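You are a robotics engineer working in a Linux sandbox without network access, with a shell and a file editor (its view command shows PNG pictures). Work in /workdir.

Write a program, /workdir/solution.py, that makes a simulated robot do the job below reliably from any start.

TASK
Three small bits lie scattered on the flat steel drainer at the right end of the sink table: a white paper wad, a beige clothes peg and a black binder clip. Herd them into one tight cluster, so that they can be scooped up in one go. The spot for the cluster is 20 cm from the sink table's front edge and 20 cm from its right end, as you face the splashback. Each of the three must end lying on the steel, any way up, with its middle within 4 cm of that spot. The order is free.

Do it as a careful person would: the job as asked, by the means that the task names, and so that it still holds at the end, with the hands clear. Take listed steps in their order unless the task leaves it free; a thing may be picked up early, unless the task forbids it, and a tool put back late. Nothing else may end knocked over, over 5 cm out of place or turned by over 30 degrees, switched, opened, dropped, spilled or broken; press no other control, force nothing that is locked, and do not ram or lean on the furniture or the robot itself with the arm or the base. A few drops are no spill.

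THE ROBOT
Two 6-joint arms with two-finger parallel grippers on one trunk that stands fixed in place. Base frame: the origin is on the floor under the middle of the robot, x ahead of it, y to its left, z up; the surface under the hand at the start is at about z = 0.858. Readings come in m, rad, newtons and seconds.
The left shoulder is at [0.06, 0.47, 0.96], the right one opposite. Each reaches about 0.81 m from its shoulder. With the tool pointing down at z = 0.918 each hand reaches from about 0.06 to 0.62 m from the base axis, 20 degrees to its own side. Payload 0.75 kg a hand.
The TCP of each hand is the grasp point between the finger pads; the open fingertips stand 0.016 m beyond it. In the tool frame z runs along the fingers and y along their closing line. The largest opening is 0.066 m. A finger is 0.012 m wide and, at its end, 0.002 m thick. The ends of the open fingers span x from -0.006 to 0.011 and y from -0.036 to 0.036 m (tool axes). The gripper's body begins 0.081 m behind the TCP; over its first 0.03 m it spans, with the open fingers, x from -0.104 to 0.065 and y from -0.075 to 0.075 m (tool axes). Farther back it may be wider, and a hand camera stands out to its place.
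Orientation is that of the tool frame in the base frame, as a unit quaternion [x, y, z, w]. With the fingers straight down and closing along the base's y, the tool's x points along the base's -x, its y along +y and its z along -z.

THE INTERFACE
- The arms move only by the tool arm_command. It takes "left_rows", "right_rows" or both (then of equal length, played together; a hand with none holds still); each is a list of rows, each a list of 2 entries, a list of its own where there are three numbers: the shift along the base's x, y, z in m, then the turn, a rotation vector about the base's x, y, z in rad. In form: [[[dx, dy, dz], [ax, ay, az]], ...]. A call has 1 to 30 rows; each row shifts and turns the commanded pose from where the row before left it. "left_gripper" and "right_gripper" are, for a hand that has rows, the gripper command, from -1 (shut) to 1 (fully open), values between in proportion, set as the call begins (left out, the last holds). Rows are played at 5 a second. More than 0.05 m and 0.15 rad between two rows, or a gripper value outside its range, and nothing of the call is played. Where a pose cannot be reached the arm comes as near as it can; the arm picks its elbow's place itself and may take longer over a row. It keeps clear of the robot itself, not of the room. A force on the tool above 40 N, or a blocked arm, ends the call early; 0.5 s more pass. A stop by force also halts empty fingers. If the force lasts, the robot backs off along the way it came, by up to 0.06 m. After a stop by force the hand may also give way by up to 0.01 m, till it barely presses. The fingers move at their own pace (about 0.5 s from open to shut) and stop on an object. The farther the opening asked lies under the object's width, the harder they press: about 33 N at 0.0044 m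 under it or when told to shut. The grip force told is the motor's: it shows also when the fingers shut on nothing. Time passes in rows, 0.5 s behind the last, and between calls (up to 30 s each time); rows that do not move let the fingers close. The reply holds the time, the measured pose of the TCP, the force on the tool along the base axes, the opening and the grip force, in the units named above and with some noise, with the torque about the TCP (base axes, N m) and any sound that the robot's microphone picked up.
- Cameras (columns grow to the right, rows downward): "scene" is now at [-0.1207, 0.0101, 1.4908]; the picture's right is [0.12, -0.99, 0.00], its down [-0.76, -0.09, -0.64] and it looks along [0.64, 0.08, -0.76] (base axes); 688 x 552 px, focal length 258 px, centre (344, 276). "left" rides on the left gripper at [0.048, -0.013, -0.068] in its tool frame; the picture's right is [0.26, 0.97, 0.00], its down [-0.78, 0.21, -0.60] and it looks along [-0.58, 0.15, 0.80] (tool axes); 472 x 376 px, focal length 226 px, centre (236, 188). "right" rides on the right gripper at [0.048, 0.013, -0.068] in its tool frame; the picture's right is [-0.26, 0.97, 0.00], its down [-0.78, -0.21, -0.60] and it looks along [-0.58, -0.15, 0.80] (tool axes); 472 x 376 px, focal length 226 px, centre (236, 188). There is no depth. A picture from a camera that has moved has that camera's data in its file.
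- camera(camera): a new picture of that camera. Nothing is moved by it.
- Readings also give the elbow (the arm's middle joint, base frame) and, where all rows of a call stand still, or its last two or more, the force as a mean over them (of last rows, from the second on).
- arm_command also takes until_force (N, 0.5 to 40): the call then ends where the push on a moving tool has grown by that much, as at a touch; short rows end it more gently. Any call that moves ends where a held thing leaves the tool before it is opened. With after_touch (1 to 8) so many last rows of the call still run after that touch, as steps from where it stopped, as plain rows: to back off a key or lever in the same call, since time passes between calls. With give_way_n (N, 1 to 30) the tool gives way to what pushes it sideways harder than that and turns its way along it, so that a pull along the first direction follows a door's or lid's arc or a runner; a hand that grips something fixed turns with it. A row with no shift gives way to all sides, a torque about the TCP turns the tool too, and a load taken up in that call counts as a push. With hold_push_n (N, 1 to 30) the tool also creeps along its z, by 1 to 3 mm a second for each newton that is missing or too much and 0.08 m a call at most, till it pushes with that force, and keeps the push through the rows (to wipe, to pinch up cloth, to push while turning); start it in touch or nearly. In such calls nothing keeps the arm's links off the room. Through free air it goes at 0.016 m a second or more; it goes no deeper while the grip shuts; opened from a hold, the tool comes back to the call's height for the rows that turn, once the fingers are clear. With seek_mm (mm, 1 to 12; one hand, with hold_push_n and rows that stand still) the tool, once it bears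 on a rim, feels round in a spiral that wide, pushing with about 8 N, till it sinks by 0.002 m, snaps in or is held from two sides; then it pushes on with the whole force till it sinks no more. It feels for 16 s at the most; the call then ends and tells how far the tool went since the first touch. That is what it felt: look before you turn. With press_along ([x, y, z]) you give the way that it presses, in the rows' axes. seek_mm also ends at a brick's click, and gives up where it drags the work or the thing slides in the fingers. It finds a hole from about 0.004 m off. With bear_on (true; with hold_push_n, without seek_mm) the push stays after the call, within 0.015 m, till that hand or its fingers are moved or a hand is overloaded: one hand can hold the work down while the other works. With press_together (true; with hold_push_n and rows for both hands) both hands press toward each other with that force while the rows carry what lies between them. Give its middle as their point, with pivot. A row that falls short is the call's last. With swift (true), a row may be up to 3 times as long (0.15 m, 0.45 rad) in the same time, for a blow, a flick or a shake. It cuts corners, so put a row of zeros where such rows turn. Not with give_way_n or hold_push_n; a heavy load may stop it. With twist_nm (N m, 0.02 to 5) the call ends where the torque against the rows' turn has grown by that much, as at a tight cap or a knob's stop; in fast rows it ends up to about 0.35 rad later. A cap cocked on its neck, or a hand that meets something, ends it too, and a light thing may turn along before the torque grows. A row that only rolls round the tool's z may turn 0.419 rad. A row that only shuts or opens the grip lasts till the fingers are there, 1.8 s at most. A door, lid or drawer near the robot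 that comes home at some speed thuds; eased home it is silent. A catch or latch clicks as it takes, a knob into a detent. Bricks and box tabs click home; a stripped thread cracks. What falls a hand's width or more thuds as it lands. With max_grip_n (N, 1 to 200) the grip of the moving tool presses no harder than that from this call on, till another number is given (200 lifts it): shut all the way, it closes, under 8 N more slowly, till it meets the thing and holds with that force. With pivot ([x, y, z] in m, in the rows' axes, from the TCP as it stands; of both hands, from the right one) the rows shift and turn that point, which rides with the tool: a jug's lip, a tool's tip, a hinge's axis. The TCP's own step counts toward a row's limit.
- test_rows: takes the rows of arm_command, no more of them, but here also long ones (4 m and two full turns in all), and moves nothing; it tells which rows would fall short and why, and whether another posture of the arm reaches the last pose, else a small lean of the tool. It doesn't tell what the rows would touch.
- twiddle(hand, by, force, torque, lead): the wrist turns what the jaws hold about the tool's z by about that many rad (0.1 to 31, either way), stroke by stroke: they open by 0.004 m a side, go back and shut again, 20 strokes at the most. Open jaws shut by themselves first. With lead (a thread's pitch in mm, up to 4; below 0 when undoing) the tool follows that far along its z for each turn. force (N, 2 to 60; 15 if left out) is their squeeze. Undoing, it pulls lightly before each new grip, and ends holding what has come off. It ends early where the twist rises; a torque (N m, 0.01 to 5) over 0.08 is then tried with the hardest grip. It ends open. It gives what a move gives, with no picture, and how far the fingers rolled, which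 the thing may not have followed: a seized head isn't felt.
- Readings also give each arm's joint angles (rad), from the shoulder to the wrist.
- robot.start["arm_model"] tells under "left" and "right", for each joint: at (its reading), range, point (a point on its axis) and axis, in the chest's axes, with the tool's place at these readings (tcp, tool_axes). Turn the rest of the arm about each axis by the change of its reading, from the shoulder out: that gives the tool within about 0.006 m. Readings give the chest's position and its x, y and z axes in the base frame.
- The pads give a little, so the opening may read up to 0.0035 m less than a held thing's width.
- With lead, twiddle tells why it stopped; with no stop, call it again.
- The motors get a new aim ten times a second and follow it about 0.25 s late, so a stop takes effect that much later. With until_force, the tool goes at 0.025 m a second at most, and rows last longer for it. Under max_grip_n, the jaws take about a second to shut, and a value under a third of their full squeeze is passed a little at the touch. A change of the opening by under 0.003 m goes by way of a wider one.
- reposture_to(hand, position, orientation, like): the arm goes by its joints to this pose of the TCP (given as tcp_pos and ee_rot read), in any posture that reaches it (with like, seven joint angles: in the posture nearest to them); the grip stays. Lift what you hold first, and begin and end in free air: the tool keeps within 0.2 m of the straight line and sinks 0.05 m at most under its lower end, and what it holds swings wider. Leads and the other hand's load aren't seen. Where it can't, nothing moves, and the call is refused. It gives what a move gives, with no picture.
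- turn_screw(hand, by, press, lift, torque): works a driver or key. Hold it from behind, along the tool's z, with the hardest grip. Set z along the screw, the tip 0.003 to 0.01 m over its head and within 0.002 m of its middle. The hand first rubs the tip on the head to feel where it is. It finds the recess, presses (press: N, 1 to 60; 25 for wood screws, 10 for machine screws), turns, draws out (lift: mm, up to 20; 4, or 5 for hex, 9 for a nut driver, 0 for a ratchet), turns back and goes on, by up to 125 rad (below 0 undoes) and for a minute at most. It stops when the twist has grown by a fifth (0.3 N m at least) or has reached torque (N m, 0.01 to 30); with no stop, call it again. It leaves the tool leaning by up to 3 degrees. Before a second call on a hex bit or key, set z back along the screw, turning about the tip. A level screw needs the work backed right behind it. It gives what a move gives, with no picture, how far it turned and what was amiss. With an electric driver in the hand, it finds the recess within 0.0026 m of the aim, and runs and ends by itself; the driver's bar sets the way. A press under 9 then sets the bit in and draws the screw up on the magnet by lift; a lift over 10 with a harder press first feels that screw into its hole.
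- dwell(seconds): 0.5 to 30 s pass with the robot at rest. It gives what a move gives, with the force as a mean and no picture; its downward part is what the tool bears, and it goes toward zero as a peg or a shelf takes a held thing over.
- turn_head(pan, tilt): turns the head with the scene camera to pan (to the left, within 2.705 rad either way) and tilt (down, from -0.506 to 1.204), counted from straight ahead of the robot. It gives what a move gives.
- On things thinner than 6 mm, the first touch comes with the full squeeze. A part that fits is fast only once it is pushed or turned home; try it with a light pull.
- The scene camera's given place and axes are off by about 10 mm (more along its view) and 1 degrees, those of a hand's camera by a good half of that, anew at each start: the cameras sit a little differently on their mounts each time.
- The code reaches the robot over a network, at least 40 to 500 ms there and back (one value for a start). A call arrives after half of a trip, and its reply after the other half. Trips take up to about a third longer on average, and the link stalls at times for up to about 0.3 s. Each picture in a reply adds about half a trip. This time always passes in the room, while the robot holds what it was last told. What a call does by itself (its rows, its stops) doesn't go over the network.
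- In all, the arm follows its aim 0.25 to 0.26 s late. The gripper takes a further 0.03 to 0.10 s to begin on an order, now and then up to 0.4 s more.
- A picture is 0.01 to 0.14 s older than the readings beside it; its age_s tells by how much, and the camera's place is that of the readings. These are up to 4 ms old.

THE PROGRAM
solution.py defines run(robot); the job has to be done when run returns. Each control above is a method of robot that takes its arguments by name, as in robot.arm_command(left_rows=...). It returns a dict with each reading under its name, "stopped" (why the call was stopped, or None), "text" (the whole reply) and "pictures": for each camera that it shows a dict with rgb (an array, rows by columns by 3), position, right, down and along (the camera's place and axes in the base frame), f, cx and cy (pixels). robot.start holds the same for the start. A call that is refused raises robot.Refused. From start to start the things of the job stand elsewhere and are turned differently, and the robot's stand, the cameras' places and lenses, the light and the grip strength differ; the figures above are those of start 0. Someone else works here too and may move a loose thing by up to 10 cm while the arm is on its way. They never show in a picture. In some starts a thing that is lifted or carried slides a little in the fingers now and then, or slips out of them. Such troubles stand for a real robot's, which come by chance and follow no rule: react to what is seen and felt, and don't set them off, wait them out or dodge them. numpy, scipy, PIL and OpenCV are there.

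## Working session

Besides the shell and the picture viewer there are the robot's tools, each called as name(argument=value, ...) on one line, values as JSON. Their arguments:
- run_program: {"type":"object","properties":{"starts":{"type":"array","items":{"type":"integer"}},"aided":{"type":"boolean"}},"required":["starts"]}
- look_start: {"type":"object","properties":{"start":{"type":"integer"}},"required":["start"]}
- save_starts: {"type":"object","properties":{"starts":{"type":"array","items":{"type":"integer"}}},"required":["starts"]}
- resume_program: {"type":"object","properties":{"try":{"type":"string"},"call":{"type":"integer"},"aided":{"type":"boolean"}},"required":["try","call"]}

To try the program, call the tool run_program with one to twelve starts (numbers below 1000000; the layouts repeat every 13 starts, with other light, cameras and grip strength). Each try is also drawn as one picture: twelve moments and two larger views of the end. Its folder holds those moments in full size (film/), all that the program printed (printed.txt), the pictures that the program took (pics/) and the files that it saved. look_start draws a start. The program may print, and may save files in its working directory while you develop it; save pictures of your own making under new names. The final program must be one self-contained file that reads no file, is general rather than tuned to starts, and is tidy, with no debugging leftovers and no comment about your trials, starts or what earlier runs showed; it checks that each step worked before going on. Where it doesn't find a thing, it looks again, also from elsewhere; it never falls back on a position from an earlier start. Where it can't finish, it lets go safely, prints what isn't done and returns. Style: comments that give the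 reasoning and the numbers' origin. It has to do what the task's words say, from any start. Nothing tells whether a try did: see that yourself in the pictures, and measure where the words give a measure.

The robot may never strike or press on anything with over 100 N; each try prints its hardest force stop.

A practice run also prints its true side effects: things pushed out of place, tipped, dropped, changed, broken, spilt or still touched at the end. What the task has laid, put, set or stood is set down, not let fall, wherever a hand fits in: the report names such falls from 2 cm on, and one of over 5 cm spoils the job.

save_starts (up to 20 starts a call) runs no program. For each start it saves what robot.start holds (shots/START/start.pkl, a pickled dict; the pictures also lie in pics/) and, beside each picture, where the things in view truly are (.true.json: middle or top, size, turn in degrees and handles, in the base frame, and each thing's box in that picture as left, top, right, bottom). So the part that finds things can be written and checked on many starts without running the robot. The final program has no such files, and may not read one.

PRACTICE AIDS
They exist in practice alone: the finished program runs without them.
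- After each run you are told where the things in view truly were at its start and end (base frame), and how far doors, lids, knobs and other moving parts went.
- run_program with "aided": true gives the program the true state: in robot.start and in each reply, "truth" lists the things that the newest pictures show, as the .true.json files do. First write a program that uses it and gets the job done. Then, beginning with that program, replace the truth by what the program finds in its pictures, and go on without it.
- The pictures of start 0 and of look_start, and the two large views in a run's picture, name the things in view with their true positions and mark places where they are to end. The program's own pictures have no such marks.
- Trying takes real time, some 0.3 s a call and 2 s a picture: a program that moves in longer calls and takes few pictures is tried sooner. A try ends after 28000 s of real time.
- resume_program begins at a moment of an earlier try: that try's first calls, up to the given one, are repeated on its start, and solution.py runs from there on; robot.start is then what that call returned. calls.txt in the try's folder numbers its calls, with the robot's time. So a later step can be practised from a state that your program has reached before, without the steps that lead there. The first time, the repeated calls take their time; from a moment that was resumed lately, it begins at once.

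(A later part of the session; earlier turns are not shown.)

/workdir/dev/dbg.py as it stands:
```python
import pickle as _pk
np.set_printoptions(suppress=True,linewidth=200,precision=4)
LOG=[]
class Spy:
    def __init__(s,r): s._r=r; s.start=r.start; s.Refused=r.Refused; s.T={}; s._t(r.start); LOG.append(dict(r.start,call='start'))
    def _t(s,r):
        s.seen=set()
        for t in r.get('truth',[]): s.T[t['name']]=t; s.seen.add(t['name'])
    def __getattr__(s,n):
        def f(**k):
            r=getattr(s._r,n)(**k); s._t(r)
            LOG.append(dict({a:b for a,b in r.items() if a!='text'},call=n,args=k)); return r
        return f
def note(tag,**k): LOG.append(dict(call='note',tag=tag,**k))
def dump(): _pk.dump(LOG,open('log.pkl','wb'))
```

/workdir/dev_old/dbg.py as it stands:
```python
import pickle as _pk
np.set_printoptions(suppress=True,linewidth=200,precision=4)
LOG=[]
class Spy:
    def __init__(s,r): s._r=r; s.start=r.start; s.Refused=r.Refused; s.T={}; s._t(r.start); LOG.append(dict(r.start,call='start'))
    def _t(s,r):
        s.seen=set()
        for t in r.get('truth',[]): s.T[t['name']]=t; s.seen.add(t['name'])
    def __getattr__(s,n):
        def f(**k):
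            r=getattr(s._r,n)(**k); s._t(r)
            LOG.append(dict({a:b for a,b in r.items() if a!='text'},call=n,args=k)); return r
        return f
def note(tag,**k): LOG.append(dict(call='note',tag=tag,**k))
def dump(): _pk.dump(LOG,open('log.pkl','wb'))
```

```bash
cd /workdir && cat dev/p1_arm.py dev/p2_see.py
```

```text
"""Herd a paper wad, a clothes peg and a binder clip into a cluster on the drainer.

Nothing is gripped or lifted. Two fingertips, set a little apart so that a bit centres itself between them, push it
over the steel in short straight strokes. The scene camera finds the table and the bits; the hand's camera aims each
stroke and checks what it did. Lengths are in metres and angles in radians, in the base frame.
"""
from dataclasses import dataclass, replace
from functools import cached_property

import cv2
import numpy as np
from scipy import ndimage, optimize
from scipy.spatial.transform import Rotation

UP = np.array([0.0, 0.0, 1.0])
STEEL_Z = 0.858           # as given; it is felt for again before every stroke
ALLOWED = 0.04            # the task's limit for a bit's distance from the spot
NEAR_ENOUGH = 0.026       # that limit less the errors in finding the table (7 mm) and the bit (7 mm)
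LOOK_HEIGHT = 0.037       # over the 16 mm high clip, with 13 mm for the arm's error and 8 mm for a leaning finger
TRAVEL_HEIGHT = 0.09      # leaves room for the dip of a move by the joints
LANDING_GAP = 0.011       # the fingers come down this far from a bit, twice the error of a look
LONGEST_STROKE = 0.083    # a bit that slips off anywhere on it is still in the hand camera's view at its end
MAX_LEAN = np.radians(35)    # leaning the hand outwards adds up to 12 cm of reach
MAX_ROLL = np.radians(162)   # the wrist's range, less a reserve for the lean
EASY_REACH, FULL_REACH = 0.565, 0.595    # shoulder to wrist: the elbow well bent, and nearly straight
PARKS = {"left": (0.28, 0.42, 1.09), "right": (0.25, -0.30, 1.09)}    # out of the scene camera's view of the drainer
HEAD_POSES = [(0.0, 0.9), (0.2, 1.05), (-0.2, 0.75)]                  # pan and tilt; each shows the whole drainer


def unit(angle):
    return np.stack([np.cos(angle), np.sin(angle)], -1)


def left_of(v):
    return np.stack([-v[..., 1], v[..., 0]], -1)


def bearing(v):
    return np.arctan2(v[..., 1], v[..., 0])


def wrap(angle):
    return (angle + np.pi) % (2 * np.pi) - np.pi


def turn(vector):
    return Rotation.from_rotvec(vector).as_matrix()


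def turn_between(a, b):
    """Rotation vector, in base axes, that takes orientation a to b."""
    return Rotation.from_matrix(b @ a.T).as_rotvec()


def tool_axes(facing, lean=(0.0, 0.0)):
    """Fingers down, the hand camera looking towards `facing`; then the tips swung out by the angle vector `lean`."""
    ahead = np.append(unit(facing), 0.0)
    upright = np.column_stack([-ahead, np.cross(UP, ahead), -UP])
    return turn([lean[1], -lean[0], 0.0]) @ upright


def corner_drop(rot, width):
    """How far the lowest corner of the leaning fingertips lies under the point midway between them."""
    return -min(rot[2, 0] * x + rot[2, 1] * y for x in (-0.003, 0.008) for y in (-width / 2 - 0.002, width / 2 + 0.002))


class Blocked(Exception):
    """An arm did not get where it was sent."""


class Arm:
    """One arm, steered by the point midway between its fingertips.

    Friction lets each joint trail its command, by up to a centimetre at the tips, and a stroke must keep its height to
    2 mm. So moves are planned in joint angles, and each joint's command is led by the amount that it will trail."""

    TIP = np.array([0.0, 0.0, 0.016])   # fingertips beyond the TCP
    JOINTS = [0, 1, 3, 4, 5, 6]         # the third of the seven readings is a dummy
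    OPEN = 0.066                        # the largest opening

    def __init__(self, robot, side):
        self.robot, self.side = robot, side
        start = robot.start
        model = start["arm_model"][side]
        chest, origin = np.array(start["chest axes"]).T, np.array(start["chest position"])
        self.zero = np.array(model["at"])[self.JOINTS]
        self.pivots = np.array(model["point"])[self.JOINTS] @ chest.T + origin
        self.axes = np.array(model["axis"])[self.JOINTS] @ chest.T
        self.axes /= np.linalg.norm(self.axes, axis=1, keepdims=True)
        self.tcp0 = chest @ model["tcp"] + origin
        self.rot0 = Rotation.from_matrix(chest @ np.array(model["tool_axes"]).T).as_matrix()
        self.shoulder = self.pivots[1]
        self.hand_length = np.linalg.norm(self.tcp0 + self.rot0 @ self.TIP - self.pivots[4])
        self.offset = np.zeros(2)    # what this arm reads at a place, less what the scene camera makes of it
        self.floor = 0.0             # how far above STEEL_Z it read when it last touched the steel
        self.read(start)
        self.sag = np.array([0.0, 0.0025, 0.004, 0.0, 0.004, 0.0])    # the dead bands' middles, refined on the way
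        self.aim = self.q - self.dead_band(self.q)[1]                 # joint angles of the commanded pose

    def forward(self, q):
        """TCP, tool axes and Jacobian at joint angles q."""
        rot, shift, columns = np.eye(3), np.zeros(3), []
        for pivot, axis, angle in zip(self.pivots, self.axes, q - self.zero):
            columns.append((rot @ pivot + shift, rot @ axis))
            step = turn(axis * angle)
            shift = shift + rot @ (pivot - step @ pivot)
            rot = rot @ step
        tcp = rot @ self.tcp0 + shift
        return tcp, rot @ self.rot0, np.array([[*np.cross(a, tcp - p), *a] for p, a in columns]).T

    def inverse(self, tip, rot, q):
        """Joint angles nearest to q that put the fingertips at this pose."""
        q = np.array(q, float)
        for _ in range(40):
            tcp, now, jac = self.forward(q)
            miss = np.append(tip - rot @ self.TIP - tcp, turn_between(now, rot))
            if np.abs(miss).max() < 1e-5:
                return q
            step = np.linalg.solve(jac.T @ jac + 1e-6 * np.eye(6), jac.T @ miss)
            q += step * min(1.0, 0.3 / np.abs(step).max())
        raise Blocked(f"the {self.side} arm cannot reach {np.round(tip, 3)}")

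    def read(self, reply):
        self.rot = Rotation.from_quat(reply[self.side + "_ee_rot"]).as_matrix()
        self.tip = np.array(reply[self.side + "_tcp_pos"]) + self.rot @ self.TIP
        self.lift = reply[self.side + "_ft_force"][2]
        self.width = reply[self.side + "_width"]
        self.q = np.array(reply[self.side + "_joint angles"])[self.JOINTS]
        try:    # the pose reads finer than the joint angles do
            self.q = self.inverse(self.tip, self.rot, self.q)
        except Blocked:
            pass

    def dead_band(self, q):
        """Half width and middle of each joint's dead band, the gap between command and reading when it reverses.

        These are measured properties of the arm. The shoulder's grow with its load, so with the hand's distance."""
        far = np.linalg.norm((self.forward(q)[0] - self.shoulder)[:2])
        half = np.array([0.0025, 0.008 + 0.026 * far, 0.007, 0.004, 0.006, 0.002])
        return half, self.sag + [0.0, 0.037 * far, 0.0, 0.0, 0.0, 0.0]

    def follow(self, path, width=None, free=True):
        """Play a list of joint vectors, one a row. After a move that ends `free` of contact, its miss is learnt."""
        half, middle = self.dead_band(self.q)
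        side = np.clip((self.q - self.aim - middle) / half, -1, 1)
        aims, before = [], self.q
        for q in path:
            # A joint that hardly has to move is left in peace: 3 mrad are under 2 mm at the tips.
            sure = np.clip(np.abs(q - before) * len(path) / 0.003, 0, 1)
            side = side * (1 - sure) - sure * np.sign(q - before)
            half, middle = self.dead_band(q)
            if not aims:    # the first rows only take up the slack
                aims = list(np.linspace(self.aim, before - self.dead_band(before)[1] - side * half, 4)[1:])
            aims.append(q - middle - side * half)
            before = q
        rows = []
        tcp, rot, _ = self.forward(self.aim)
        for aim in aims:
            next_tcp, next_rot, _ = self.forward(aim)
            shift, swing = next_tcp - tcp, turn_between(rot, next_rot)
            parts = int(max(np.linalg.norm(shift) / 0.049, np.linalg.norm(swing) / 0.147)) + 1    # a row's limits
            rows += [[(shift / parts).tolist(), (swing / parts).tolist()]] * parts
            tcp, rot = next_tcp, next_rot
        grip = {} if width is None else {self.side + "_gripper": 2 * width / self.OPEN - 1}
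        for first in range(0, len(rows), 30):
            reply = self.robot.arm_command(**{self.side + "_rows": rows[first:first + 30]}, **grip)
            self.read(reply)
            if reply["stopped"]:
                self.aim = self.q.copy()    # a stop resets the command to the measured pose
                raise Blocked(f"the {self.side} arm was stopped: {reply['stopped']}")
        self.aim = aims[-1]
        if free:
            self.sag += self.q - path[-1]

    def line(self, tip, rot, pace=0.015, **how):
        """Straight to a pose, `pace` metres a row."""
        shift, swing = np.asarray(tip) - self.tip, turn_between(self.rot, rot)
        rows = int(max(np.linalg.norm(shift) / pace, np.linalg.norm(swing) / 0.1)) + 1
        path = [self.q]
        for part in np.arange(1, rows + 1) / rows:
            path.append(self.inverse(self.tip + part * shift, turn(part * swing) @ self.rot, path[-1]))
        self.follow(path[1:], **how)

    def joints_for(self, tip, rot):
        """Joint angles for a pose, elbow up and the wrist's roll within half a turn of its middle."""
        mirror = -self.axes[0, 2]
        out = bearing(np.asarray(tip) - self.shoulder)
        seed = np.array([-mirror * out, 0.4, 1.4, 0.0, 1.3, mirror * wrap(bearing(-rot[:, 0]) - out)])
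        return self.inverse(tip, rot, seed)

    def swing(self, tip, rot, **how):
        """To a pose by the joints, which keeps the way within reach and the wrist within its range."""
        goal = self.joints_for(tip, rot)
        rows = int(np.abs((goal - self.q) * [1, 1, 1, 1, 1, 0.7]).max() / 0.09) + 2    # under 0.5 rad a second
        self.follow(list(np.linspace(self.q, goal, rows + 1)[1:]), **how)


class View:
    """A picture and its camera. Brightness is kept as its logarithm, so that contrasts do not depend on the light."""

    def __init__(self, picture):
        self.log = cv2.GaussianBlur(np.log(picture["rgb"].astype(np.float32) + 8), (0, 0), 0.7)
        self.origin = np.array(picture["position"], float)
        self.axes = np.array([picture["right"], picture["down"], picture["along"]], float)
        self.focal = picture["f"]
        self.centre = np.array([picture["cx"], picture["cy"]]) - 0.5
        self.hidden = np.zeros(self.log.shape[:2], np.float32)    # 1 where the robot's fingers cover the picture

    def project(self, rays, axes):
        seen = rays @ axes.T
        return self.centre + self.focal * seen[..., :2] / np.maximum(seen[..., 2:], 1e-3)

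    def sample(self, image, pixels, outside=None):
        flat = pixels.reshape(-1, pixels.shape[-2], 2).astype(np.float32)
        border = dict(borderMode=cv2.BORDER_REPLICATE) if outside is None else dict(borderValue=outside)
        values = cv2.remap(image, flat, None, cv2.INTER_LINEAR, **border)
        return values.reshape(pixels.shape[:-1] + image.shape[2:])

    def on_steel(self, xy):
        """The pixels at which points of the steel's plane show."""
        return self.project(np.concatenate([xy, np.full(xy.shape[:-1] + (1,), STEEL_Z)], -1) - self.origin, self.axes)

    def move(self, table, onto):
        """Shift and turn the camera so that the table, as fitted to this picture, comes to lie on an earlier fit."""
        self.origin[:2] = onto.to_base(table.to_own(self.origin[:2]))
        self.axes = self.axes @ turn((onto.yaw - table.yaw) * UP).T

    def to_steel(self, pixels):
        rays = np.concatenate([(pixels - self.centre) / self.focal, np.ones(pixels.shape[:-1] + (1,))], -1) @ self.axes
        return self.origin[:2] + rays[..., :2] * (STEEL_Z - self.origin[2]) / rays[..., 2:]


def grid(*steps):
    return np.stack(np.meshgrid(*steps, indexing="ij"), -1)


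class HandCamera:
    """A hand's camera. It sits some millimetres off its given place, so it is placed by the fingers that it sees."""

    # A finger's outline, fitted to pictures of it: down its outer edge on the camera's side, along its end and up
    # its inner edge. Tool x, distance outwards from the pad, tool z from the end.
    FINGER = np.array([[0.0154, 0.008, -0.03], [0.008, -0.001, 0], [-0.003, -0.0005, 0], [-0.0115, -0.0005, -0.05]])

    def __init__(self, arm, picture):
        view = View(picture)
        self.axes = view.axes @ arm.rot                 # both in the tool's axes, from between the fingertips
        self.given = (view.origin - arm.tip) @ arm.rot
        self.brightest = view.log.mean(-1)
        self.shift = np.zeros(3)

    def outlines(self, width):
        return np.array([(self.FINGER + [0, width / 2, 0]) * [1, side, 1] for side in (-1, 1)])

    def settle(self, view):
        """Move the camera till the open fingers' outline lies on that of the parts that are dark in every picture."""
        self.brightest = np.maximum(self.brightest, view.log.mean(-1))
        ends = self.outlines(Arm.OPEN)
        parts = np.linspace(0.08, 0.92, 8)[:, None, None, None]
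        points = ends[:, :-1] + parts * np.diff(ends, axis=1)
        outward = unit(bearing(left_of(np.diff(view.project(ends - self.given, self.axes), axis=1))))
        outward *= np.array([-1, 1])[:, None, None]
        self.shift = np.zeros(3)
        for step, count, gap in ((0.002, 10, 4.0), (0.0005, 5, 1.5)):    # coarse over 2 cm each way, then fine
            shifts = self.shift + step * grid(*[np.arange(-count, count + 1)] * 3).reshape(-1, 3)
            pixels = view.project(points - self.given - shifts[:, None, None, None], self.axes)
            inside, outside = (view.sample(self.brightest, (pixels + way * gap * outward).reshape(len(shifts), -1, 2))
                               for way in (-1, 1))
            self.shift = shifts[np.tanh((outside - inside) / 0.6).sum(1).argmax()]

    def view(self, picture, width):
        """The picture as seen from where the camera truly is, with the fingers masked."""
        view = View(picture)
        if width > Arm.OPEN - 0.001:
            self.settle(view)
        for outline in view.project(self.outlines(width) - self.given - self.shift, self.axes):
            top, low = (tip + 10 * (far - tip) for tip, far in (outline[[1, 0]], outline[[2, 3]]))
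            cv2.fillPoly(view.hidden, [np.array([top, outline[1], outline[2], low], np.int32)], 1.0)
        view.origin += self.shift @ self.axes.T @ view.axes
        return view


class Table:
    """The sink table's top. Its own coordinates: (from the front edge, from the right end)."""

    # The task's 20 cm and 20 cm. The steel's top, which the camera measures, ends up to 1 cm inside the table's
    # right end, so half of that is taken off.
    SPOT = np.array([0.20, 0.195])
    # The basin's front right corner, its back rim and its corner radius, and the table's depth, as they measure in
    # a top view of the table.
    BASIN, BASIN_BACK, BASIN_RADIUS, DEPTH = np.array([0.065, 0.41]), 0.575, 0.08, 0.70
    # Straight stretches of the outline: from, to, and the direction in which the steel lies.
    EDGES = [((0.0, 0.02), (0.0, 0.62), (1, 0)), ((0.02, 0.0), (0.62, 0.0), (0, 1)),
             ((0.15, BASIN[1]), (0.48, BASIN[1]), (0, -1)), ((BASIN[0], 0.50), (BASIN[0], 0.66), (-1, 0))]

    def __init__(self, corner, yaw):
        self.corner, self.yaw = np.array(corner), yaw
        self.axes = np.array([unit(yaw), left_of(unit(yaw))])
        self.spot = self.to_base(self.SPOT)

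    def to_base(self, own):
        return self.corner + own @ self.axes

    def to_own(self, xy):
        return (xy - self.corner) @ self.axes.T

    def room(self, xy):
        """How far points lie inside the steel, from its edges and from the basin; negative off it."""
        u, v = np.moveaxis(self.to_own(xy), -1, 0)
        r = self.BASIN_RADIUS
        du, dv = np.maximum(self.BASIN[0] + r - u, u - self.BASIN_BACK + r), self.BASIN[1] + r - v
        basin = np.hypot(np.maximum(du, 0), np.maximum(dv, 0)) + np.minimum(np.maximum(du, dv), 0) - r
        return np.minimum.reduce([u, v, basin, self.DEPTH - u])

    def may_hold(self, xy, margin):
        """On the drainer, or on the strip that leads from it along the front of the basin."""
        u, v = np.moveaxis(self.to_own(xy), -1, 0)
        return (self.room(xy) > margin) & ((v < self.BASIN[1] + 0.02) | (u < self.BASIN[0] + self.BASIN_RADIUS))

    @classmethod
    def outline(cls):
        """Points every 2 cm along the edges, and the inward direction at each."""
        points = [np.linspace(a, b, int(np.hypot(*np.subtract(b, a)) / 0.02) + 1) for a, b, _ in cls.EDGES]
        inward = [np.tile(edge[2], (len(p), 1)) for edge, p in zip(cls.EDGES, points)]
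        return np.concatenate(points), np.concatenate(inward).astype(float)

    @classmethod
    def roughly(cls, view):
        """Slide the outline over a top view: edges on it, plain steel just inside it."""
        cell = 0.003    # about one pixel of the scene camera
        points, inward = cls.outline()
        near = points[:, 0] < 0.45    # farther back the camera's error stretches the view too much
        cells = grid(np.arange(0.0, 1.0, cell), np.arange(-0.5, 0.7, cell))
        best = (-np.inf, None)
        for yaw in np.radians(np.arange(-10, 11, 2)):
            frame = cls((0, 0), yaw)
            top = view.sample(view.log, view.on_steel(frame.to_base(cells)))
            score = 0
            for axis in (0, 1):
                slope = ndimage.gaussian_filter(top, (1, 1, 0), order=(1 - axis, axis, 0))
                edge = np.minimum(np.abs(slope).max(-1) / 0.02, 1)    # capped, so that a faint edge counts in full
                on, beside = np.zeros((2, 170, 240), np.float32)      # cells enough for the outline
                for p, n in zip(points[near], inward[near]):
                    if n[axis]:
                        on[tuple(np.round(p / cell).astype(int))] += 1
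                        for gap in (0.015, 0.025, 0.035):
                            beside[tuple(np.round((p + gap * n) / cell).astype(int))] += 1 / 3
                score = score + cv2.matchTemplate(edge, on - beside, cv2.TM_CCORR)
            at = np.unravel_index(score.argmax(), score.shape)
            if score[at] > best[0]:
                best = (score[at], cls(frame.to_base(cells[at]), yaw))
        return best[1]

    @classmethod
    def find(cls, view):
        """Fit the outline to a scene picture and correct the view's tilt and height by it. None if it does not fit."""
        table = cls.roughly(view)
        points, inward = cls.outline()
        origin, axes = view.origin.copy(), view.axes.copy()
        across, along = np.arange(0.022, -0.016, -0.001), np.linspace(-0.01, 0.01, 7)
        strips = (points[:, None, None] + across[:, None, None] * inward[:, None, None]
                  + along[:, None] * left_of(inward)[:, None, None])
        fit = np.array([*table.corner, table.yaw, 0.0, 0.0, 0.0])

        def adopt(fit):
            view.axes, view.origin = axes @ turn([fit[3], fit[4], 0]).T, origin + fit[5] * UP
            return cls(fit[:2], fit[2])

        for _ in range(3):
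            # Walking outwards over the plain steel, the first marked change is the edge, whatever lies beyond it.
            profile = view.sample(view.log, view.on_steel(table.to_base(strips))).mean(2)
            slope = np.abs(ndimage.gaussian_filter1d(profile, 1.2, axis=1, order=1)).max(-1)
            marked = (slope > np.maximum(0.006, 0.25 * slope.max(1, keepdims=True))) & (slope > np.roll(slope, -1, 1))
            found = marked.any(1)
            pixels = view.on_steel(table.to_base(points + across[marked.argmax(1), None] * inward))[found]

            def misses(fit):
                # The camera is known to about 1 degree and 1 cm; an edge is found to about 1.5 mm.
                off = adopt(fit).to_own(view.to_steel(pixels)) - points[found]
                return np.append((off * inward[found]).sum(1) / 0.0015, fit[3:] / [0.017, 0.017, 0.012])

            fit = optimize.least_squares(misses, fit, loss="cauchy", x_scale=0.01).x
            table = adopt(fit)
        good = np.zeros(len(points), bool)    # most of the front edge, of the right end and of the whole must fit
        good[found] = np.abs(misses(fit)[:-3]) < 2.5
        return table if min(good[inward[:, 0] > 0].mean(), good[inward[:, 1] > 0].mean(), good.mean()) > 0.5 else None
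```

```bash
cd /workdir && cat dev/p3_bits.py dev/p4_plan.py
```

```text
def box(x, y, z):
    return grid(x, y, z).reshape(-1, 3)


class TopView:
    """A square of the steel's plane as seen from above, for sliding shapes over it."""

    BORDER = 0.07    # the longest bit reaches this far from its centre, with its height seen aslant

    def __init__(self, view, centre, reach, cell, others=()):
        self.view, self.centre, self.cell = view, np.array(centre), cell
        self.border, half = round(self.BORDER / cell), round(reach / cell)
        steps = np.arange(-half - self.border, half + self.border + 1) * cell
        self.size = 2 * half + 1
        everywhere = self.centre + grid(steps, steps)
        self.places = self.at(everywhere, (0, 0))
        self.pixels = view.on_steel(everywhere)
        self.shown = view.sample(cv2.dilate(view.hidden, np.ones((9, 9))), self.pixels, outside=1.0) < 0.5
        self.grain = np.linalg.norm(view.origin - [*centre, STEEL_Z]) / view.focal    # a pixel's size on the steel
        self.room = np.full(self.shown.shape, np.inf)                                 # the gap to the other things
        for other in others:
            self.room = np.minimum(self.room, other.gap_to(everywhere))

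    def look_up(self, image, blur):
        return self.view.sample(cv2.GaussianBlur(image, (0, 0), blur / self.grain), self.pixels)

    def steps(self, image, floor):
        """The sharp edges of an image, as vectors up each step and as long as it is high.

        Slopes under `floor` a pixel are left out, and with them the steel's reflections, which are all blurred."""
        slope = np.stack(np.gradient(image)[::-1], -1)
        slope *= np.maximum(1 - floor / (np.linalg.norm(slope, axis=-1, keepdims=True) + 1e-6), 0)
        slack = 0.0015    # a bit's outline is known no better than this
        slope = self.look_up(slope, slack) * self.shown[..., None]
        along = np.stack([(slope * way).sum(-1) for way in np.gradient(self.pixels, self.cell, axis=(0, 1))], -1)
        return (along * np.sqrt(2 * np.pi) * np.hypot(slack, self.grain)).astype(np.float32)

    @cached_property
    def light_steps(self):
        return self.steps(self.view.log.mean(-1), 0.025)    # the floors lie just above the cameras' grain

    @cached_property
    def orange_steps(self):
        return self.steps(self.view.log[..., 0] - self.view.log[..., 2], 0.005)

    @cached_property
    def white(self):
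        """Brighter than the surroundings, in the colour that the peg lacks."""
        return self.look_up(self.view.log[..., 2], 0.0005) - self.look_up(self.view.log[..., 2], 0.008)

    @cached_property
    def lines(self):
        """1 on thin lines, bright or dark, 0 on plain steel, and below 0 where another thing leaves no room for one."""
        grey = self.view.log.mean(-1)
        fine = np.abs(grey - cv2.GaussianBlur(grey, (0, 0), 2.0))
        lines = np.minimum(self.look_up(fine, 0.0012) / 0.06, 1) * self.shown
        return np.where(self.room > 0.002, lines, np.minimum(self.room / 0.01, 0))

    def at(self, field, offset):
        """The field's values at this offset from every candidate place."""
        i, j = (min(max(self.border + round(o / self.cell), 0), 2 * self.border) for o in offset)
        return field[i:i + self.size, j:j + self.size]


class Bit:
    """One of the three things: the centre on which it slides, and the direction of its long axis.

    Each kind has, from the thing's measured size: BODY, points that span its shape in its own axes, and DISCS, its
    footprint (x, y, radius). Its `match` scores about 0.7 on the thing itself; SURE lies between the score of a
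    poorly lit one and that of glints and shadows. `cradle` gives, for a push in some direction, the opening of the
    fingers, the direction that the thing will take up between them, and a price for the risk that it will not."""

    MIDDLE = 0.0    # how far its middle lies ahead of that centre
    SOLID = None    # how many of its discs take a push, if not all
    MARGIN = 0.0    # how far inside the steel's edges it is looked for

    def __init__(self, xy, yaw, score=0.0):
        self.xy, self.yaw, self.score = np.array(xy), yaw, score

    @property
    def middle(self):
        return self.xy + self.MIDDLE * unit(self.yaw)

    @staticmethod
    def place(points, xy, yaw):
        return xy + points[..., :1] * unit(yaw) + points[..., 1:2] * left_of(unit(yaw))

    def discs(self, count=None):
        """Its footprint as a set of discs, or the first few of them: centres and radii."""
        return self.place(self.DISCS[:count], self.xy, self.yaw), self.DISCS[:count, 2]

    def gap_to(self, points):
        centres, radii = self.discs()
        return (np.linalg.norm(points[..., None, :] - centres, axis=-1) - radii).min(-1)

    def detour(self, target):
        """How much longer than the straight line its way to the target is."""
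        return 0.0

    @classmethod
    def seen_at(cls, top, points, yaw):
        """Where raised points of the thing show on the steel's plane, relative to its centre."""
        eye, height = top.view.origin[:2], top.view.origin[2] - STEEL_Z
        return eye + (cls.place(points, top.centre, yaw) - eye) * height / (height - points[:, 2:]) - top.centre

    @classmethod
    def outlined(cls, top, steps, yaw, height):
        """Share of the body's outline along which there is a step of this height inwards."""
        hull = cv2.convexHull(cls.seen_at(top, cls.BODY, yaw).astype(np.float32))[:, 0].astype(float)
        sides = np.roll(hull, -1, 0) - hull
        lengths = np.linalg.norm(sides, axis=1)
        ends = np.cumsum(lengths)
        way = (np.arange(32) + 0.5) / 32 * ends[-1]
        i = np.searchsorted(ends, way)
        tangents = sides[i] / lengths[i, None]
        points = hull[i] + tangents * (way - ends[i] + lengths[i])[:, None]
        inward = (left_of(tangents) / height).astype(np.float32)
        return np.mean([np.tanh(top.at(steps, p) @ n) for p, n in zip(points, inward)], axis=0)

    @classmethod
    def find(cls, view, table, centre, radius, others=(), slack=0.0, facing=None):
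        """The best match within `radius` of `centre`, apart from the things in `others`; None if it is a poor one.

        It may seem to lie `slack` beyond the steel's edges. A close call between two directions goes to `facing`."""
        best = cls(centre, 0.0)
        for cell, reach, yaws in ((0.002, radius, cls.YAWS), (0.001, 0.01, cls.YAWS), (0.0005, 0.004, cls.FINE_YAWS)):
            top = TopView(view, best.xy, reach, cell, others)
            allowed = table.may_hold(top.places, cls.MARGIN - slack) & top.at(top.shown & (top.room > 0.002), (0, 0))
            yaws = yaws + (best.yaw if yaws is cls.FINE_YAWS else 0)
            scores = np.array([np.where(allowed, cls.match(top, yaw), -1) for yaw in yaws])
            bias = np.zeros(len(yaws)) if facing is None else 0.05 * np.tanh(2 * np.cos(yaws - facing))
            k, i, j = np.unravel_index((scores + bias[:, None, None]).argmax(), scores.shape)
            best = cls(top.places[i, j], yaws[k], scores[k, i, j])
        return best if best.score > cls.SURE else None


class Peg(Bit):
    name = "clothes peg"
    BODY = box((-0.036, 0.036), (-0.006, 0.006), (0.0, 0.010))
    DISCS = np.array([[x, 0, 0.0065] for x in np.linspace(-0.03, 0.03, 9)])
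    YAWS, FINE_YAWS = np.radians(np.arange(0, 180, 6)), np.radians(np.arange(-4, 5, 2))
    SURE = 0.36

    @classmethod
    def match(cls, top, yaw):
        """Its wood is some 30 % redder than the steel, in light and in shade."""
        return cls.outlined(top, top.orange_steps, yaw, 0.3)

    def cradle(self, heading):
        """Pushed on its side it swings round till it lies against both fingers. Too near end on it slips past.

        An opening of 30 mm keeps both fingers on its 72 mm even with a centimetre's error."""
        slant = abs(wrap(2 * (self.yaw - heading) + np.pi)) / 2
        return None if slant > np.radians(38) else (0.030, heading + np.pi / 2, 0.003 * slant ** 2)

    def detour(self, target):
        """A target that lies off its end takes a curve, since each stroke turns the peg only so far."""
        along, across = np.abs((target - self.xy) @ np.array([unit(self.yaw), left_of(unit(self.yaw))]).T)
        return min(0.6 * max(0.0, along - 0.6 * across - 0.01), 0.02)


class Clip(Bit):
    name = "binder clip"
    # x runs from the centre of the black body to the wire handles, which lie flat at half its height.
    MIDDLE = 0.016
    BODY = np.vstack([box((-0.0105,), (-0.016, 0.016), (0.001, 0.016)), box((0.006,), (-0.016, 0.016), (0.015,)),
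                      box((0.010,), (-0.016, 0.016), (0.005,))])
    WIRE = np.vstack([box(np.linspace(0.018, 0.039, 6), (-0.006, 0.006), (0.007,)), [0.042, 0, 0.007]])
    DISCS = np.array([[x, y, 0.0065] for x in (-0.004, 0.004) for y in (-0.0095, 0, 0.0095)]
                     + [[x, 0, 0.0065] for x in (0.016, 0.026, 0.036)])
    SOLID = 6       # the fingers slide along the wires till they meet the body
    YAWS, FINE_YAWS = np.radians(np.arange(0, 360, 10)), np.radians(np.arange(-6, 7, 3))
    SURE = 0.45

    @classmethod
    def match(cls, top, yaw):
        """A dark body with a sharp outline, unlike a shadow, and thin wires at one end."""
        wire = sum(top.at(top.lines, p) for p in cls.seen_at(top, cls.WIRE, yaw)) / len(cls.WIRE)
        return 0.75 * cls.outlined(top, top.light_steps, yaw, -0.3) + 0.25 * wire

    def cradle(self, heading):
        """Wires that point at the fingers are let in between them; slightly askew, one finger may catch their end.

        Otherwise the opening is 14 mm, so that both fingers meet the body even on its 21 mm side."""
        askew = abs(wrap(self.yaw - heading + np.pi))
        if askew < np.radians(6):
            return 0.024, self.yaw, 0.001
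        return 0.014, self.yaw, 0.004 if askew < np.radians(25) else 0.0


class Wad(Bit):
    name = "paper wad"
    BODY = np.array([[*0.0055 * unit(k * np.pi / 6), z] for k in range(12) for z in (0.004, 0.007)])
    DISCS = np.array([[0, 0, 0.0075]])
    YAWS, FINE_YAWS = np.zeros(1), np.zeros(1)
    MARGIN = 0.008    # the steel's rounded edges glint
    SURE = 0.33

    @classmethod
    def match(cls, top, yaw):
        """A spot that is whiter than the steel on nearly every side; edges and glare are not."""
        middle = cls.seen_at(top, np.array([[0, 0, 0.006]]), yaw)[0]
        around = unit(np.arange(12) * np.pi / 6)
        inner = sum(top.at(top.white, middle + r * d) for d in around for r in (0.002, 0.004)) / 24
        ring = np.sort([top.at(top.white, middle + 0.012 * d) for d in around], axis=0)
        return inner - ring[-3:].mean(0) + 0.3 * cls.outlined(top, top.light_steps, yaw, 0.1)

    def cradle(self, heading):
        """A gap that is as wide as it can be without the 11 mm ball slipping through."""
        return 0.008, 0.0, 0.0


KINDS = (Peg, Clip, Wad)


def free_run(movers, still, heading):
    """How far one set of discs can slide along `heading` before it meets another."""
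    apart = still[0] - movers[0][:, None]
    ahead, aside = apart @ unit(heading), apart @ left_of(unit(heading))
    chord = (movers[1][:, None] + still[1]) ** 2 - aside ** 2
    meets = (chord > 0) & (ahead > 0)
    return max(0.0, (ahead[meets] - np.sqrt(chord[meets])).min()) if meets.any() else np.inf


def finger_discs(tip, heading, width):
    """The fingertips' footprint up to a bit's height; they stand 3 mm ahead of the tool's axis."""
    corners = grid((-0.001, 0.007), (-width / 2 - 0.002, width / 2 + 0.002)).reshape(-1, 2)
    return Bit.place(corners, tip, heading), np.full(4, 0.003)


def posture(arm, heading, width, places, height=LOOK_HEIGHT):
    """The easiest way to hold the hand over all these places, its camera ahead of the fingers.

    Returns the strain, from 0 for an upright hand and a well bent elbow to about 1, and the tool's axes."""
    # A lean across the stroke lifts one finger; 4.5 mm keep it well below the top of the lowest bit.
    across = min(np.arcsin(0.0045 / (width + 0.002)), 0.3) if width else MAX_LEAN
    leans = grid(np.linspace(-MAX_LEAN, MAX_LEAN, 31), np.linspace(-across, across, 9)).reshape(-1, 2)
    size = np.linalg.norm(leans, axis=1)
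    # The gripper's body begins 97 mm above the tips and stands out 104 mm behind, 65 mm ahead and 75 mm sideways.
    dip = np.maximum(0.104 * leans[:, 0], -0.065 * leans[:, 0]) + 0.075 * np.abs(leans[:, 1])
    clear = (size <= MAX_LEAN) & (0.097 * np.cos(size) - dip * np.sinc(size / np.pi) > 0.025)
    leans, size = Bit.place(leans[clear], 0, heading), size[clear]
    wrists = (places + arm.offset)[:, None] - arm.hand_length * np.sinc(size / np.pi)[:, None] * leans
    rise = STEEL_Z + height + arm.hand_length * np.cos(size) - arm.shoulder[2]
    reach = np.hypot(np.linalg.norm(wrists - arm.shoulder[:2], axis=-1), rise).max(0)
    stretch = np.maximum(reach - EASY_REACH, 0) / (FULL_REACH - EASY_REACH)
    strain = np.where(stretch < 1, 0.35 * (size / MAX_LEAN) ** 2 + 0.55 * stretch ** 2, np.inf)
    out = bearing(places.mean(0) - arm.shoulder[:2])
    facing = out + np.clip(wrap(heading + np.pi - out), -MAX_ROLL, MAX_ROLL)
    return strain.min(), tool_axes(facing, leans[strain.argmin()])


@dataclass
class Stroke:
    """A straight push with two fingertips side by side."""
    kind: type
    heading: float
    width: float
    start: np.ndarray
    end: np.ndarray
    after: dict                # where the bits will then lie
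    gain: float                # how much nearer that brings them, less its risks
    feel: np.ndarray = None    # where the fingers feel for the steel's height
    arm: Arm = None
    rot: np.ndarray = None


@dataclass
class Planner:
    """Chooses the next stroke on one bit."""
    table: Table
    arms: list
    bits: dict
    kind: type
    targets: dict

    def astray(self, bit):
        """A bit's way to its target. It flattens out within 3 cm, so that the worst placed bit counts most."""
        far = np.linalg.norm(bit.middle - self.targets[type(bit)])
        return 0.1 * far + 0.9 * (far - 0.02 if far > 0.03 else 0.01 * (far / 0.03) ** 3)

    def to_go(self, bit):
        """Beyond 0.6 m from both shoulders few directions can be pushed in, so a bit is drawn in from there first."""
        target = self.targets[type(bit)]
        here, there = (min(np.linalg.norm(xy - arm.shoulder[:2]) for arm in self.arms) for xy in (bit.xy, target))
        return self.astray(bit) + bit.detour(target) + 2 * max(0.0, here - max(0.6, there + 0.02))

    def safe(self, bit, heading, length):
        """A bit within 25 mm of an edge may only be moved away from it, at about 35 degrees or more."""
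        way = np.linspace(0, length, 9)
        room = self.table.room(bit.xy + way[:, None] * unit(heading))
        return (room > np.minimum(room[0] + 0.55 * way, 0.025) - 0.001).all()

    @property
    def others(self):
        return [bit for kind, bit in self.bits.items() if kind is not self.kind]

    def may_land(self, fingers):
        """With 6 mm to spare, the error of a look, from the other bits."""
        return all((other.gap_to(fingers[0]) - fingers[1]).min() > 0.006 for other in self.others)

    def strokes(self, heading):
        """The safe strokes in one direction, whichever arm may make them."""
        kind, bit = self.kind, self.bits[self.kind]
        cradle = bit.cradle(heading)
        if cradle is None:
            return
        width, yaw, risk = cradle
        ahead, settled = unit(heading), kind(bit.xy, yaw)
        afar = finger_discs(bit.xy - 0.1 * ahead, heading, width)

        def behind(discs, gap=0.0):
            """How far behind the bit's centre the fingertips stand when they first come this near its discs."""
            return max(0.1 - free_run(afar, (discs[0], discs[1] + gap), heading), 0.01)

        landing, pushing = behind(bit.discs(), LANDING_GAP), behind(settled.discs(kind.SOLID))
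        settling = behind(bit.discs()) - behind(settled.discs())    # how far it moves while it swings round
        start = bit.xy - landing * ahead
        fingers = finger_discs(start, heading, width)
        if not self.may_land(fingers):
            return
        runs = [min(free_run(bit.discs(), other.discs(), heading), free_run(settled.discs(), other.discs(), heading),
                    free_run(fingers, other.discs(), heading) - landing + pushing) for other in self.others]
        now = self.to_go(bit)
        for length in np.arange(0.006 + settling, LONGEST_STROKE, 0.004):
            if not self.safe(bit, heading, length):
                return
            after = {kind: kind(bit.xy + length * ahead, yaw)}
            gain = now - self.to_go(after[kind]) - risk
            for other, run in zip(self.others, runs):
                # What is in the way is taken to slide straight ahead. It may not, so shoving it costs extra.
                shove = length - run + 0.002
                if shove > 0:
                    after[type(other)] = moved = type(other)(other.xy + shove * ahead, other.yaw)
                    gain += min(self.astray(other) - self.astray(moved), 0.0)
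                    gain -= 0.3 * shove if self.safe(other, heading, shove) else np.inf
            if gain > 0:
                yield Stroke(kind, heading, width, start, bit.xy + (length - pushing) * ahead, after, gain)

    def swivels(self):
        """Pokes with shut fingers that turn the peg where it lies, each rated by the best stroke that may follow it.

        A rod that is pushed aside by 30 mm at 22 mm from its middle turns by some 30 degrees and moves by 12 mm."""
        peg = self.bits[Peg]
        for end, side in grid((-1, 1), (-1, 1)).reshape(-1, 2):
            heading = peg.yaw + side * np.pi / 2
            contact = peg.xy + end * 0.022 * unit(peg.yaw) - 0.016 * unit(heading)    # half the peg and a finger
            start = contact - LANDING_GAP * unit(heading)
            turned = Peg(peg.xy + 0.012 * unit(heading), peg.yaw + end * side * 0.55)
            if self.may_land(finger_discs(start, heading, 0.0)) and self.safe(peg, heading, 0.012):
                then = replace(self, bits={**self.bits, Peg: turned}).easiest(None)
                centres, radii = turned.discs()
                shove = sum(max(0.0, (radii - other.gap_to(centres)).max()) for other in self.others)
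                gain = (then.gain if then else 0.0) + self.to_go(peg) - self.to_go(turned) - 1.3 * shove
                # It takes two strokes to reap that gain.
                yield Stroke(Peg, heading, 0.0, start, contact + 0.03 * unit(heading), {Peg: turned}, gain / 2)

    def footing(self, stroke):
        """The stroke's start if that is well on the steel, or else the nearest clear place that is."""
        margin = stroke.width / 2 + 0.015
        if self.table.room(stroke.start) > margin:
            return stroke.start
        places = stroke.start + 0.01 * grid(*[np.arange(-15, 16)] * 2).reshape(-1, 2)
        clear = np.min([self.table.room(places), *(bit.gap_to(places) for bit in self.bits.values())], axis=0) > margin
        return places[np.where(clear, np.linalg.norm(places - stroke.start, axis=1), np.inf).argmin()]

    def easiest(self, busy, strokes=None):
        """The most useful stroke within reach, or None. Strain costs, and so does changing from the `busy` arm."""
        if strokes is None:
            strokes = [stroke for heading in np.radians(np.arange(0, 360, 5)) for stroke in self.strokes(heading)]
        best = None
        for stroke in sorted(strokes, key=lambda stroke: -stroke.gain):
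            if best and stroke.gain < best.gain:
                break
            feel = self.footing(stroke)
            looks = [bits[self.kind].middle for bits in (self.bits, stroke.after)]
            places = np.array([feel, stroke.start, stroke.end, *looks])
            for arm in self.arms:
                strain, rot = posture(arm, stroke.heading, stroke.width, places)
                gain = stroke.gain * max(1 - strain, 0.0) * (1.0 if arm is busy else 0.85)
                if gain > (best.gain if best else 0.0):
                    best = replace(stroke, gain=gain, feel=feel, arm=arm, rot=rot)
        return best

    def best(self, busy):
        """A stroke that is worth making, or None.

        A bit that is near enough is disturbed only for a gain above a stroke's own error of 3 mm. A stray peg on which
        no stroke gains much, as when it lies lengthwise at the end of the arm's reach, is turned first."""
        stray = np.linalg.norm(self.bits[self.kind].middle - self.table.spot) > NEAR_ENOUGH
        choices = [self.easiest(busy)]
        if stray and self.kind is Peg and (choices[0] is None or choices[0].gain < 0.004):
            choices.append(self.easiest(busy, self.swivels()))
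        worthwhile = [stroke for stroke in choices if stroke and stroke.gain > (0.0005 if stray else 0.003)]
        return max(worthwhile, key=lambda stroke: stroke.gain, default=None)
```

```bash
cd /workdir && ls; ls -d tries/* 2>/dev/null | tail -20; cat dev/mk.sh; ls dev; cat dev/rep.py | head -60
```

```text
dev
dev_old
pics
runs
shots
solution.py
start0
tab.py
#!/bin/sh
cd /workdir; cat dev/p[0-9]_*.py dev/dbg.py dev/harness.py $1 > solution.py; python -c "import solution"
a1.py
a10.py
a11.py
a2.py
a3.py
a4.py
a5.py
a6.py
a7.py
a8.py
a9.py
agg.py
dbg.py
e1.py
e2.py
e3.py
e4.py
ends.py
final_v1.py
harness.py
head.py
head2.py
kin.py
load.py
mk.sh
mkset.py
mont.py
p1_arm.py
p2_see.py
p3_bits.py
p4_plan.py
p5_job.py
pics.py
rep.py
setlib.py
sub.py
t1.py
t10.py
t11.py
t12.py
t13.py
t14.py
t15.py
t16.py
t17.py
t18.py
t19.py
t2.py
t20.py
t3.py
t4.py
t5.py
t6.py
t7.py
t8.py
t9.py
import sys,pickle,glob,numpy as np
np.set_printoptions(suppress=True,linewidth=200,precision=1)
N={'Peg':'clothes peg','Clip':'binder clip','Wad':'paper wad'}
def U(a): return np.array([np.cos(a),np.sin(a)])
def core(k,t):
    y=np.radians(t['yaw']+(90 if k=='Clip' else 0)); return np.array(t['centre'][:2])-(.016*U(y) if k=='Clip' else 0),y
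def rel(v,h): return np.array([v@U(h),v@U(h+np.pi/2)])*1000
def deg(a,m=360): return (np.degrees(a)+m/2)%m-m/2
def report(d):
    L=pickle.load(open(d+'/log.pkl','rb')); T={}; cur=None; print('==',d)
    for i,r in enumerate(L):
        fresh=set()
        for t in r.get('truth',[]) or []: T[t['name']]=t
        if r.get('stopped'): print('  STOP',r['stopped'])
        if r['call']!='note': continue
        g=r['tag']
        if g=='survey>': cur=None
        if g=='survey>': print(' survey',' '.join(f"{k} {((b[0]-r['corner']-.2)*1000).round()} {deg(b[1]):.0f} {b[2]:.2f}" for k,b in r['bits'].items()))
        if g=='push<': cur=dict(r,t0=T.get(N[r['kind']]),z=[],low=None)
        if g=='touch>' and cur: cur['touch']=(r['z'],r['F']); cur['z']=[]
        if g=='line' and cur and 'done' not in cur: cur['z'].append((r['tip']-r['want'],r['F']))
        if g=='find' and cur and 'done' not in cur: cur['low']=r['got']
        if g=='push>': cur['done']=1
        if g=='look>':
            if cur is None:
                print('  look',r['side'],' '.join(f"{k} {((b[0]-r['bits'][k][0])*1000).round()} {b[2]:.2f}" for k,b in r['seen'].items()),'off',r['offset']*1000); continue
            k=cur['kind']; h=cur['heading']; b=cur['bits'][k]; a=cur['after'][k]; s=r['seen'].get(k); m=180 if k=='Peg' else 360
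            low='low none' if cur['low'] is None else f"low {rel(cur['low'][0]-b[0],h).round()} {cur['low'][2]:.2f}"
            zs=[round(e[2]*1000) for e,_ in cur['z'][:-1]]; ys=[round(rel(e[:2],h)[1]) for e,_ in cur['z'][:-1]]
            out=f"  {k} {cur['side'][0]} h{np.degrees(h):.0f} L{np.linalg.norm(a[0]-b[0])*1000:.0f} lean{np.degrees(np.arccos(-cur['rot'][2,2])):.0f} z{cur['touch'][0]*1000-858:.1f} F{cur['touch'][1]:.0f} {low} dz{zs} dy{ys}".replace(', ',',')
            if s: out+=f" miss {rel(s[0]-a[0],h).round()} s{s[2]:.2f}"+(f" yaw {deg(b[1]-h,m):.0f}>{deg(s[1]-h,m):.0f}" if k!='Wad' else '')
            else: out+=' LOST'
            t=T.get(N[k])
            if s and t: c,y=core(k,t); out+=f" true {((s[0]+r['offset'][:2]-c)*1000).round()}"+(f"{deg(s[1]-y,m):.0f}" if k!='Wad' else '')
            print(out,''.join(o[0] for o in r['seen'] if o!=k)); cur=None
if __name__=='__main__':
    for a in sys.argv[1:]:
        for d in sorted(glob.glob('runs/'+a)): report(d)
```

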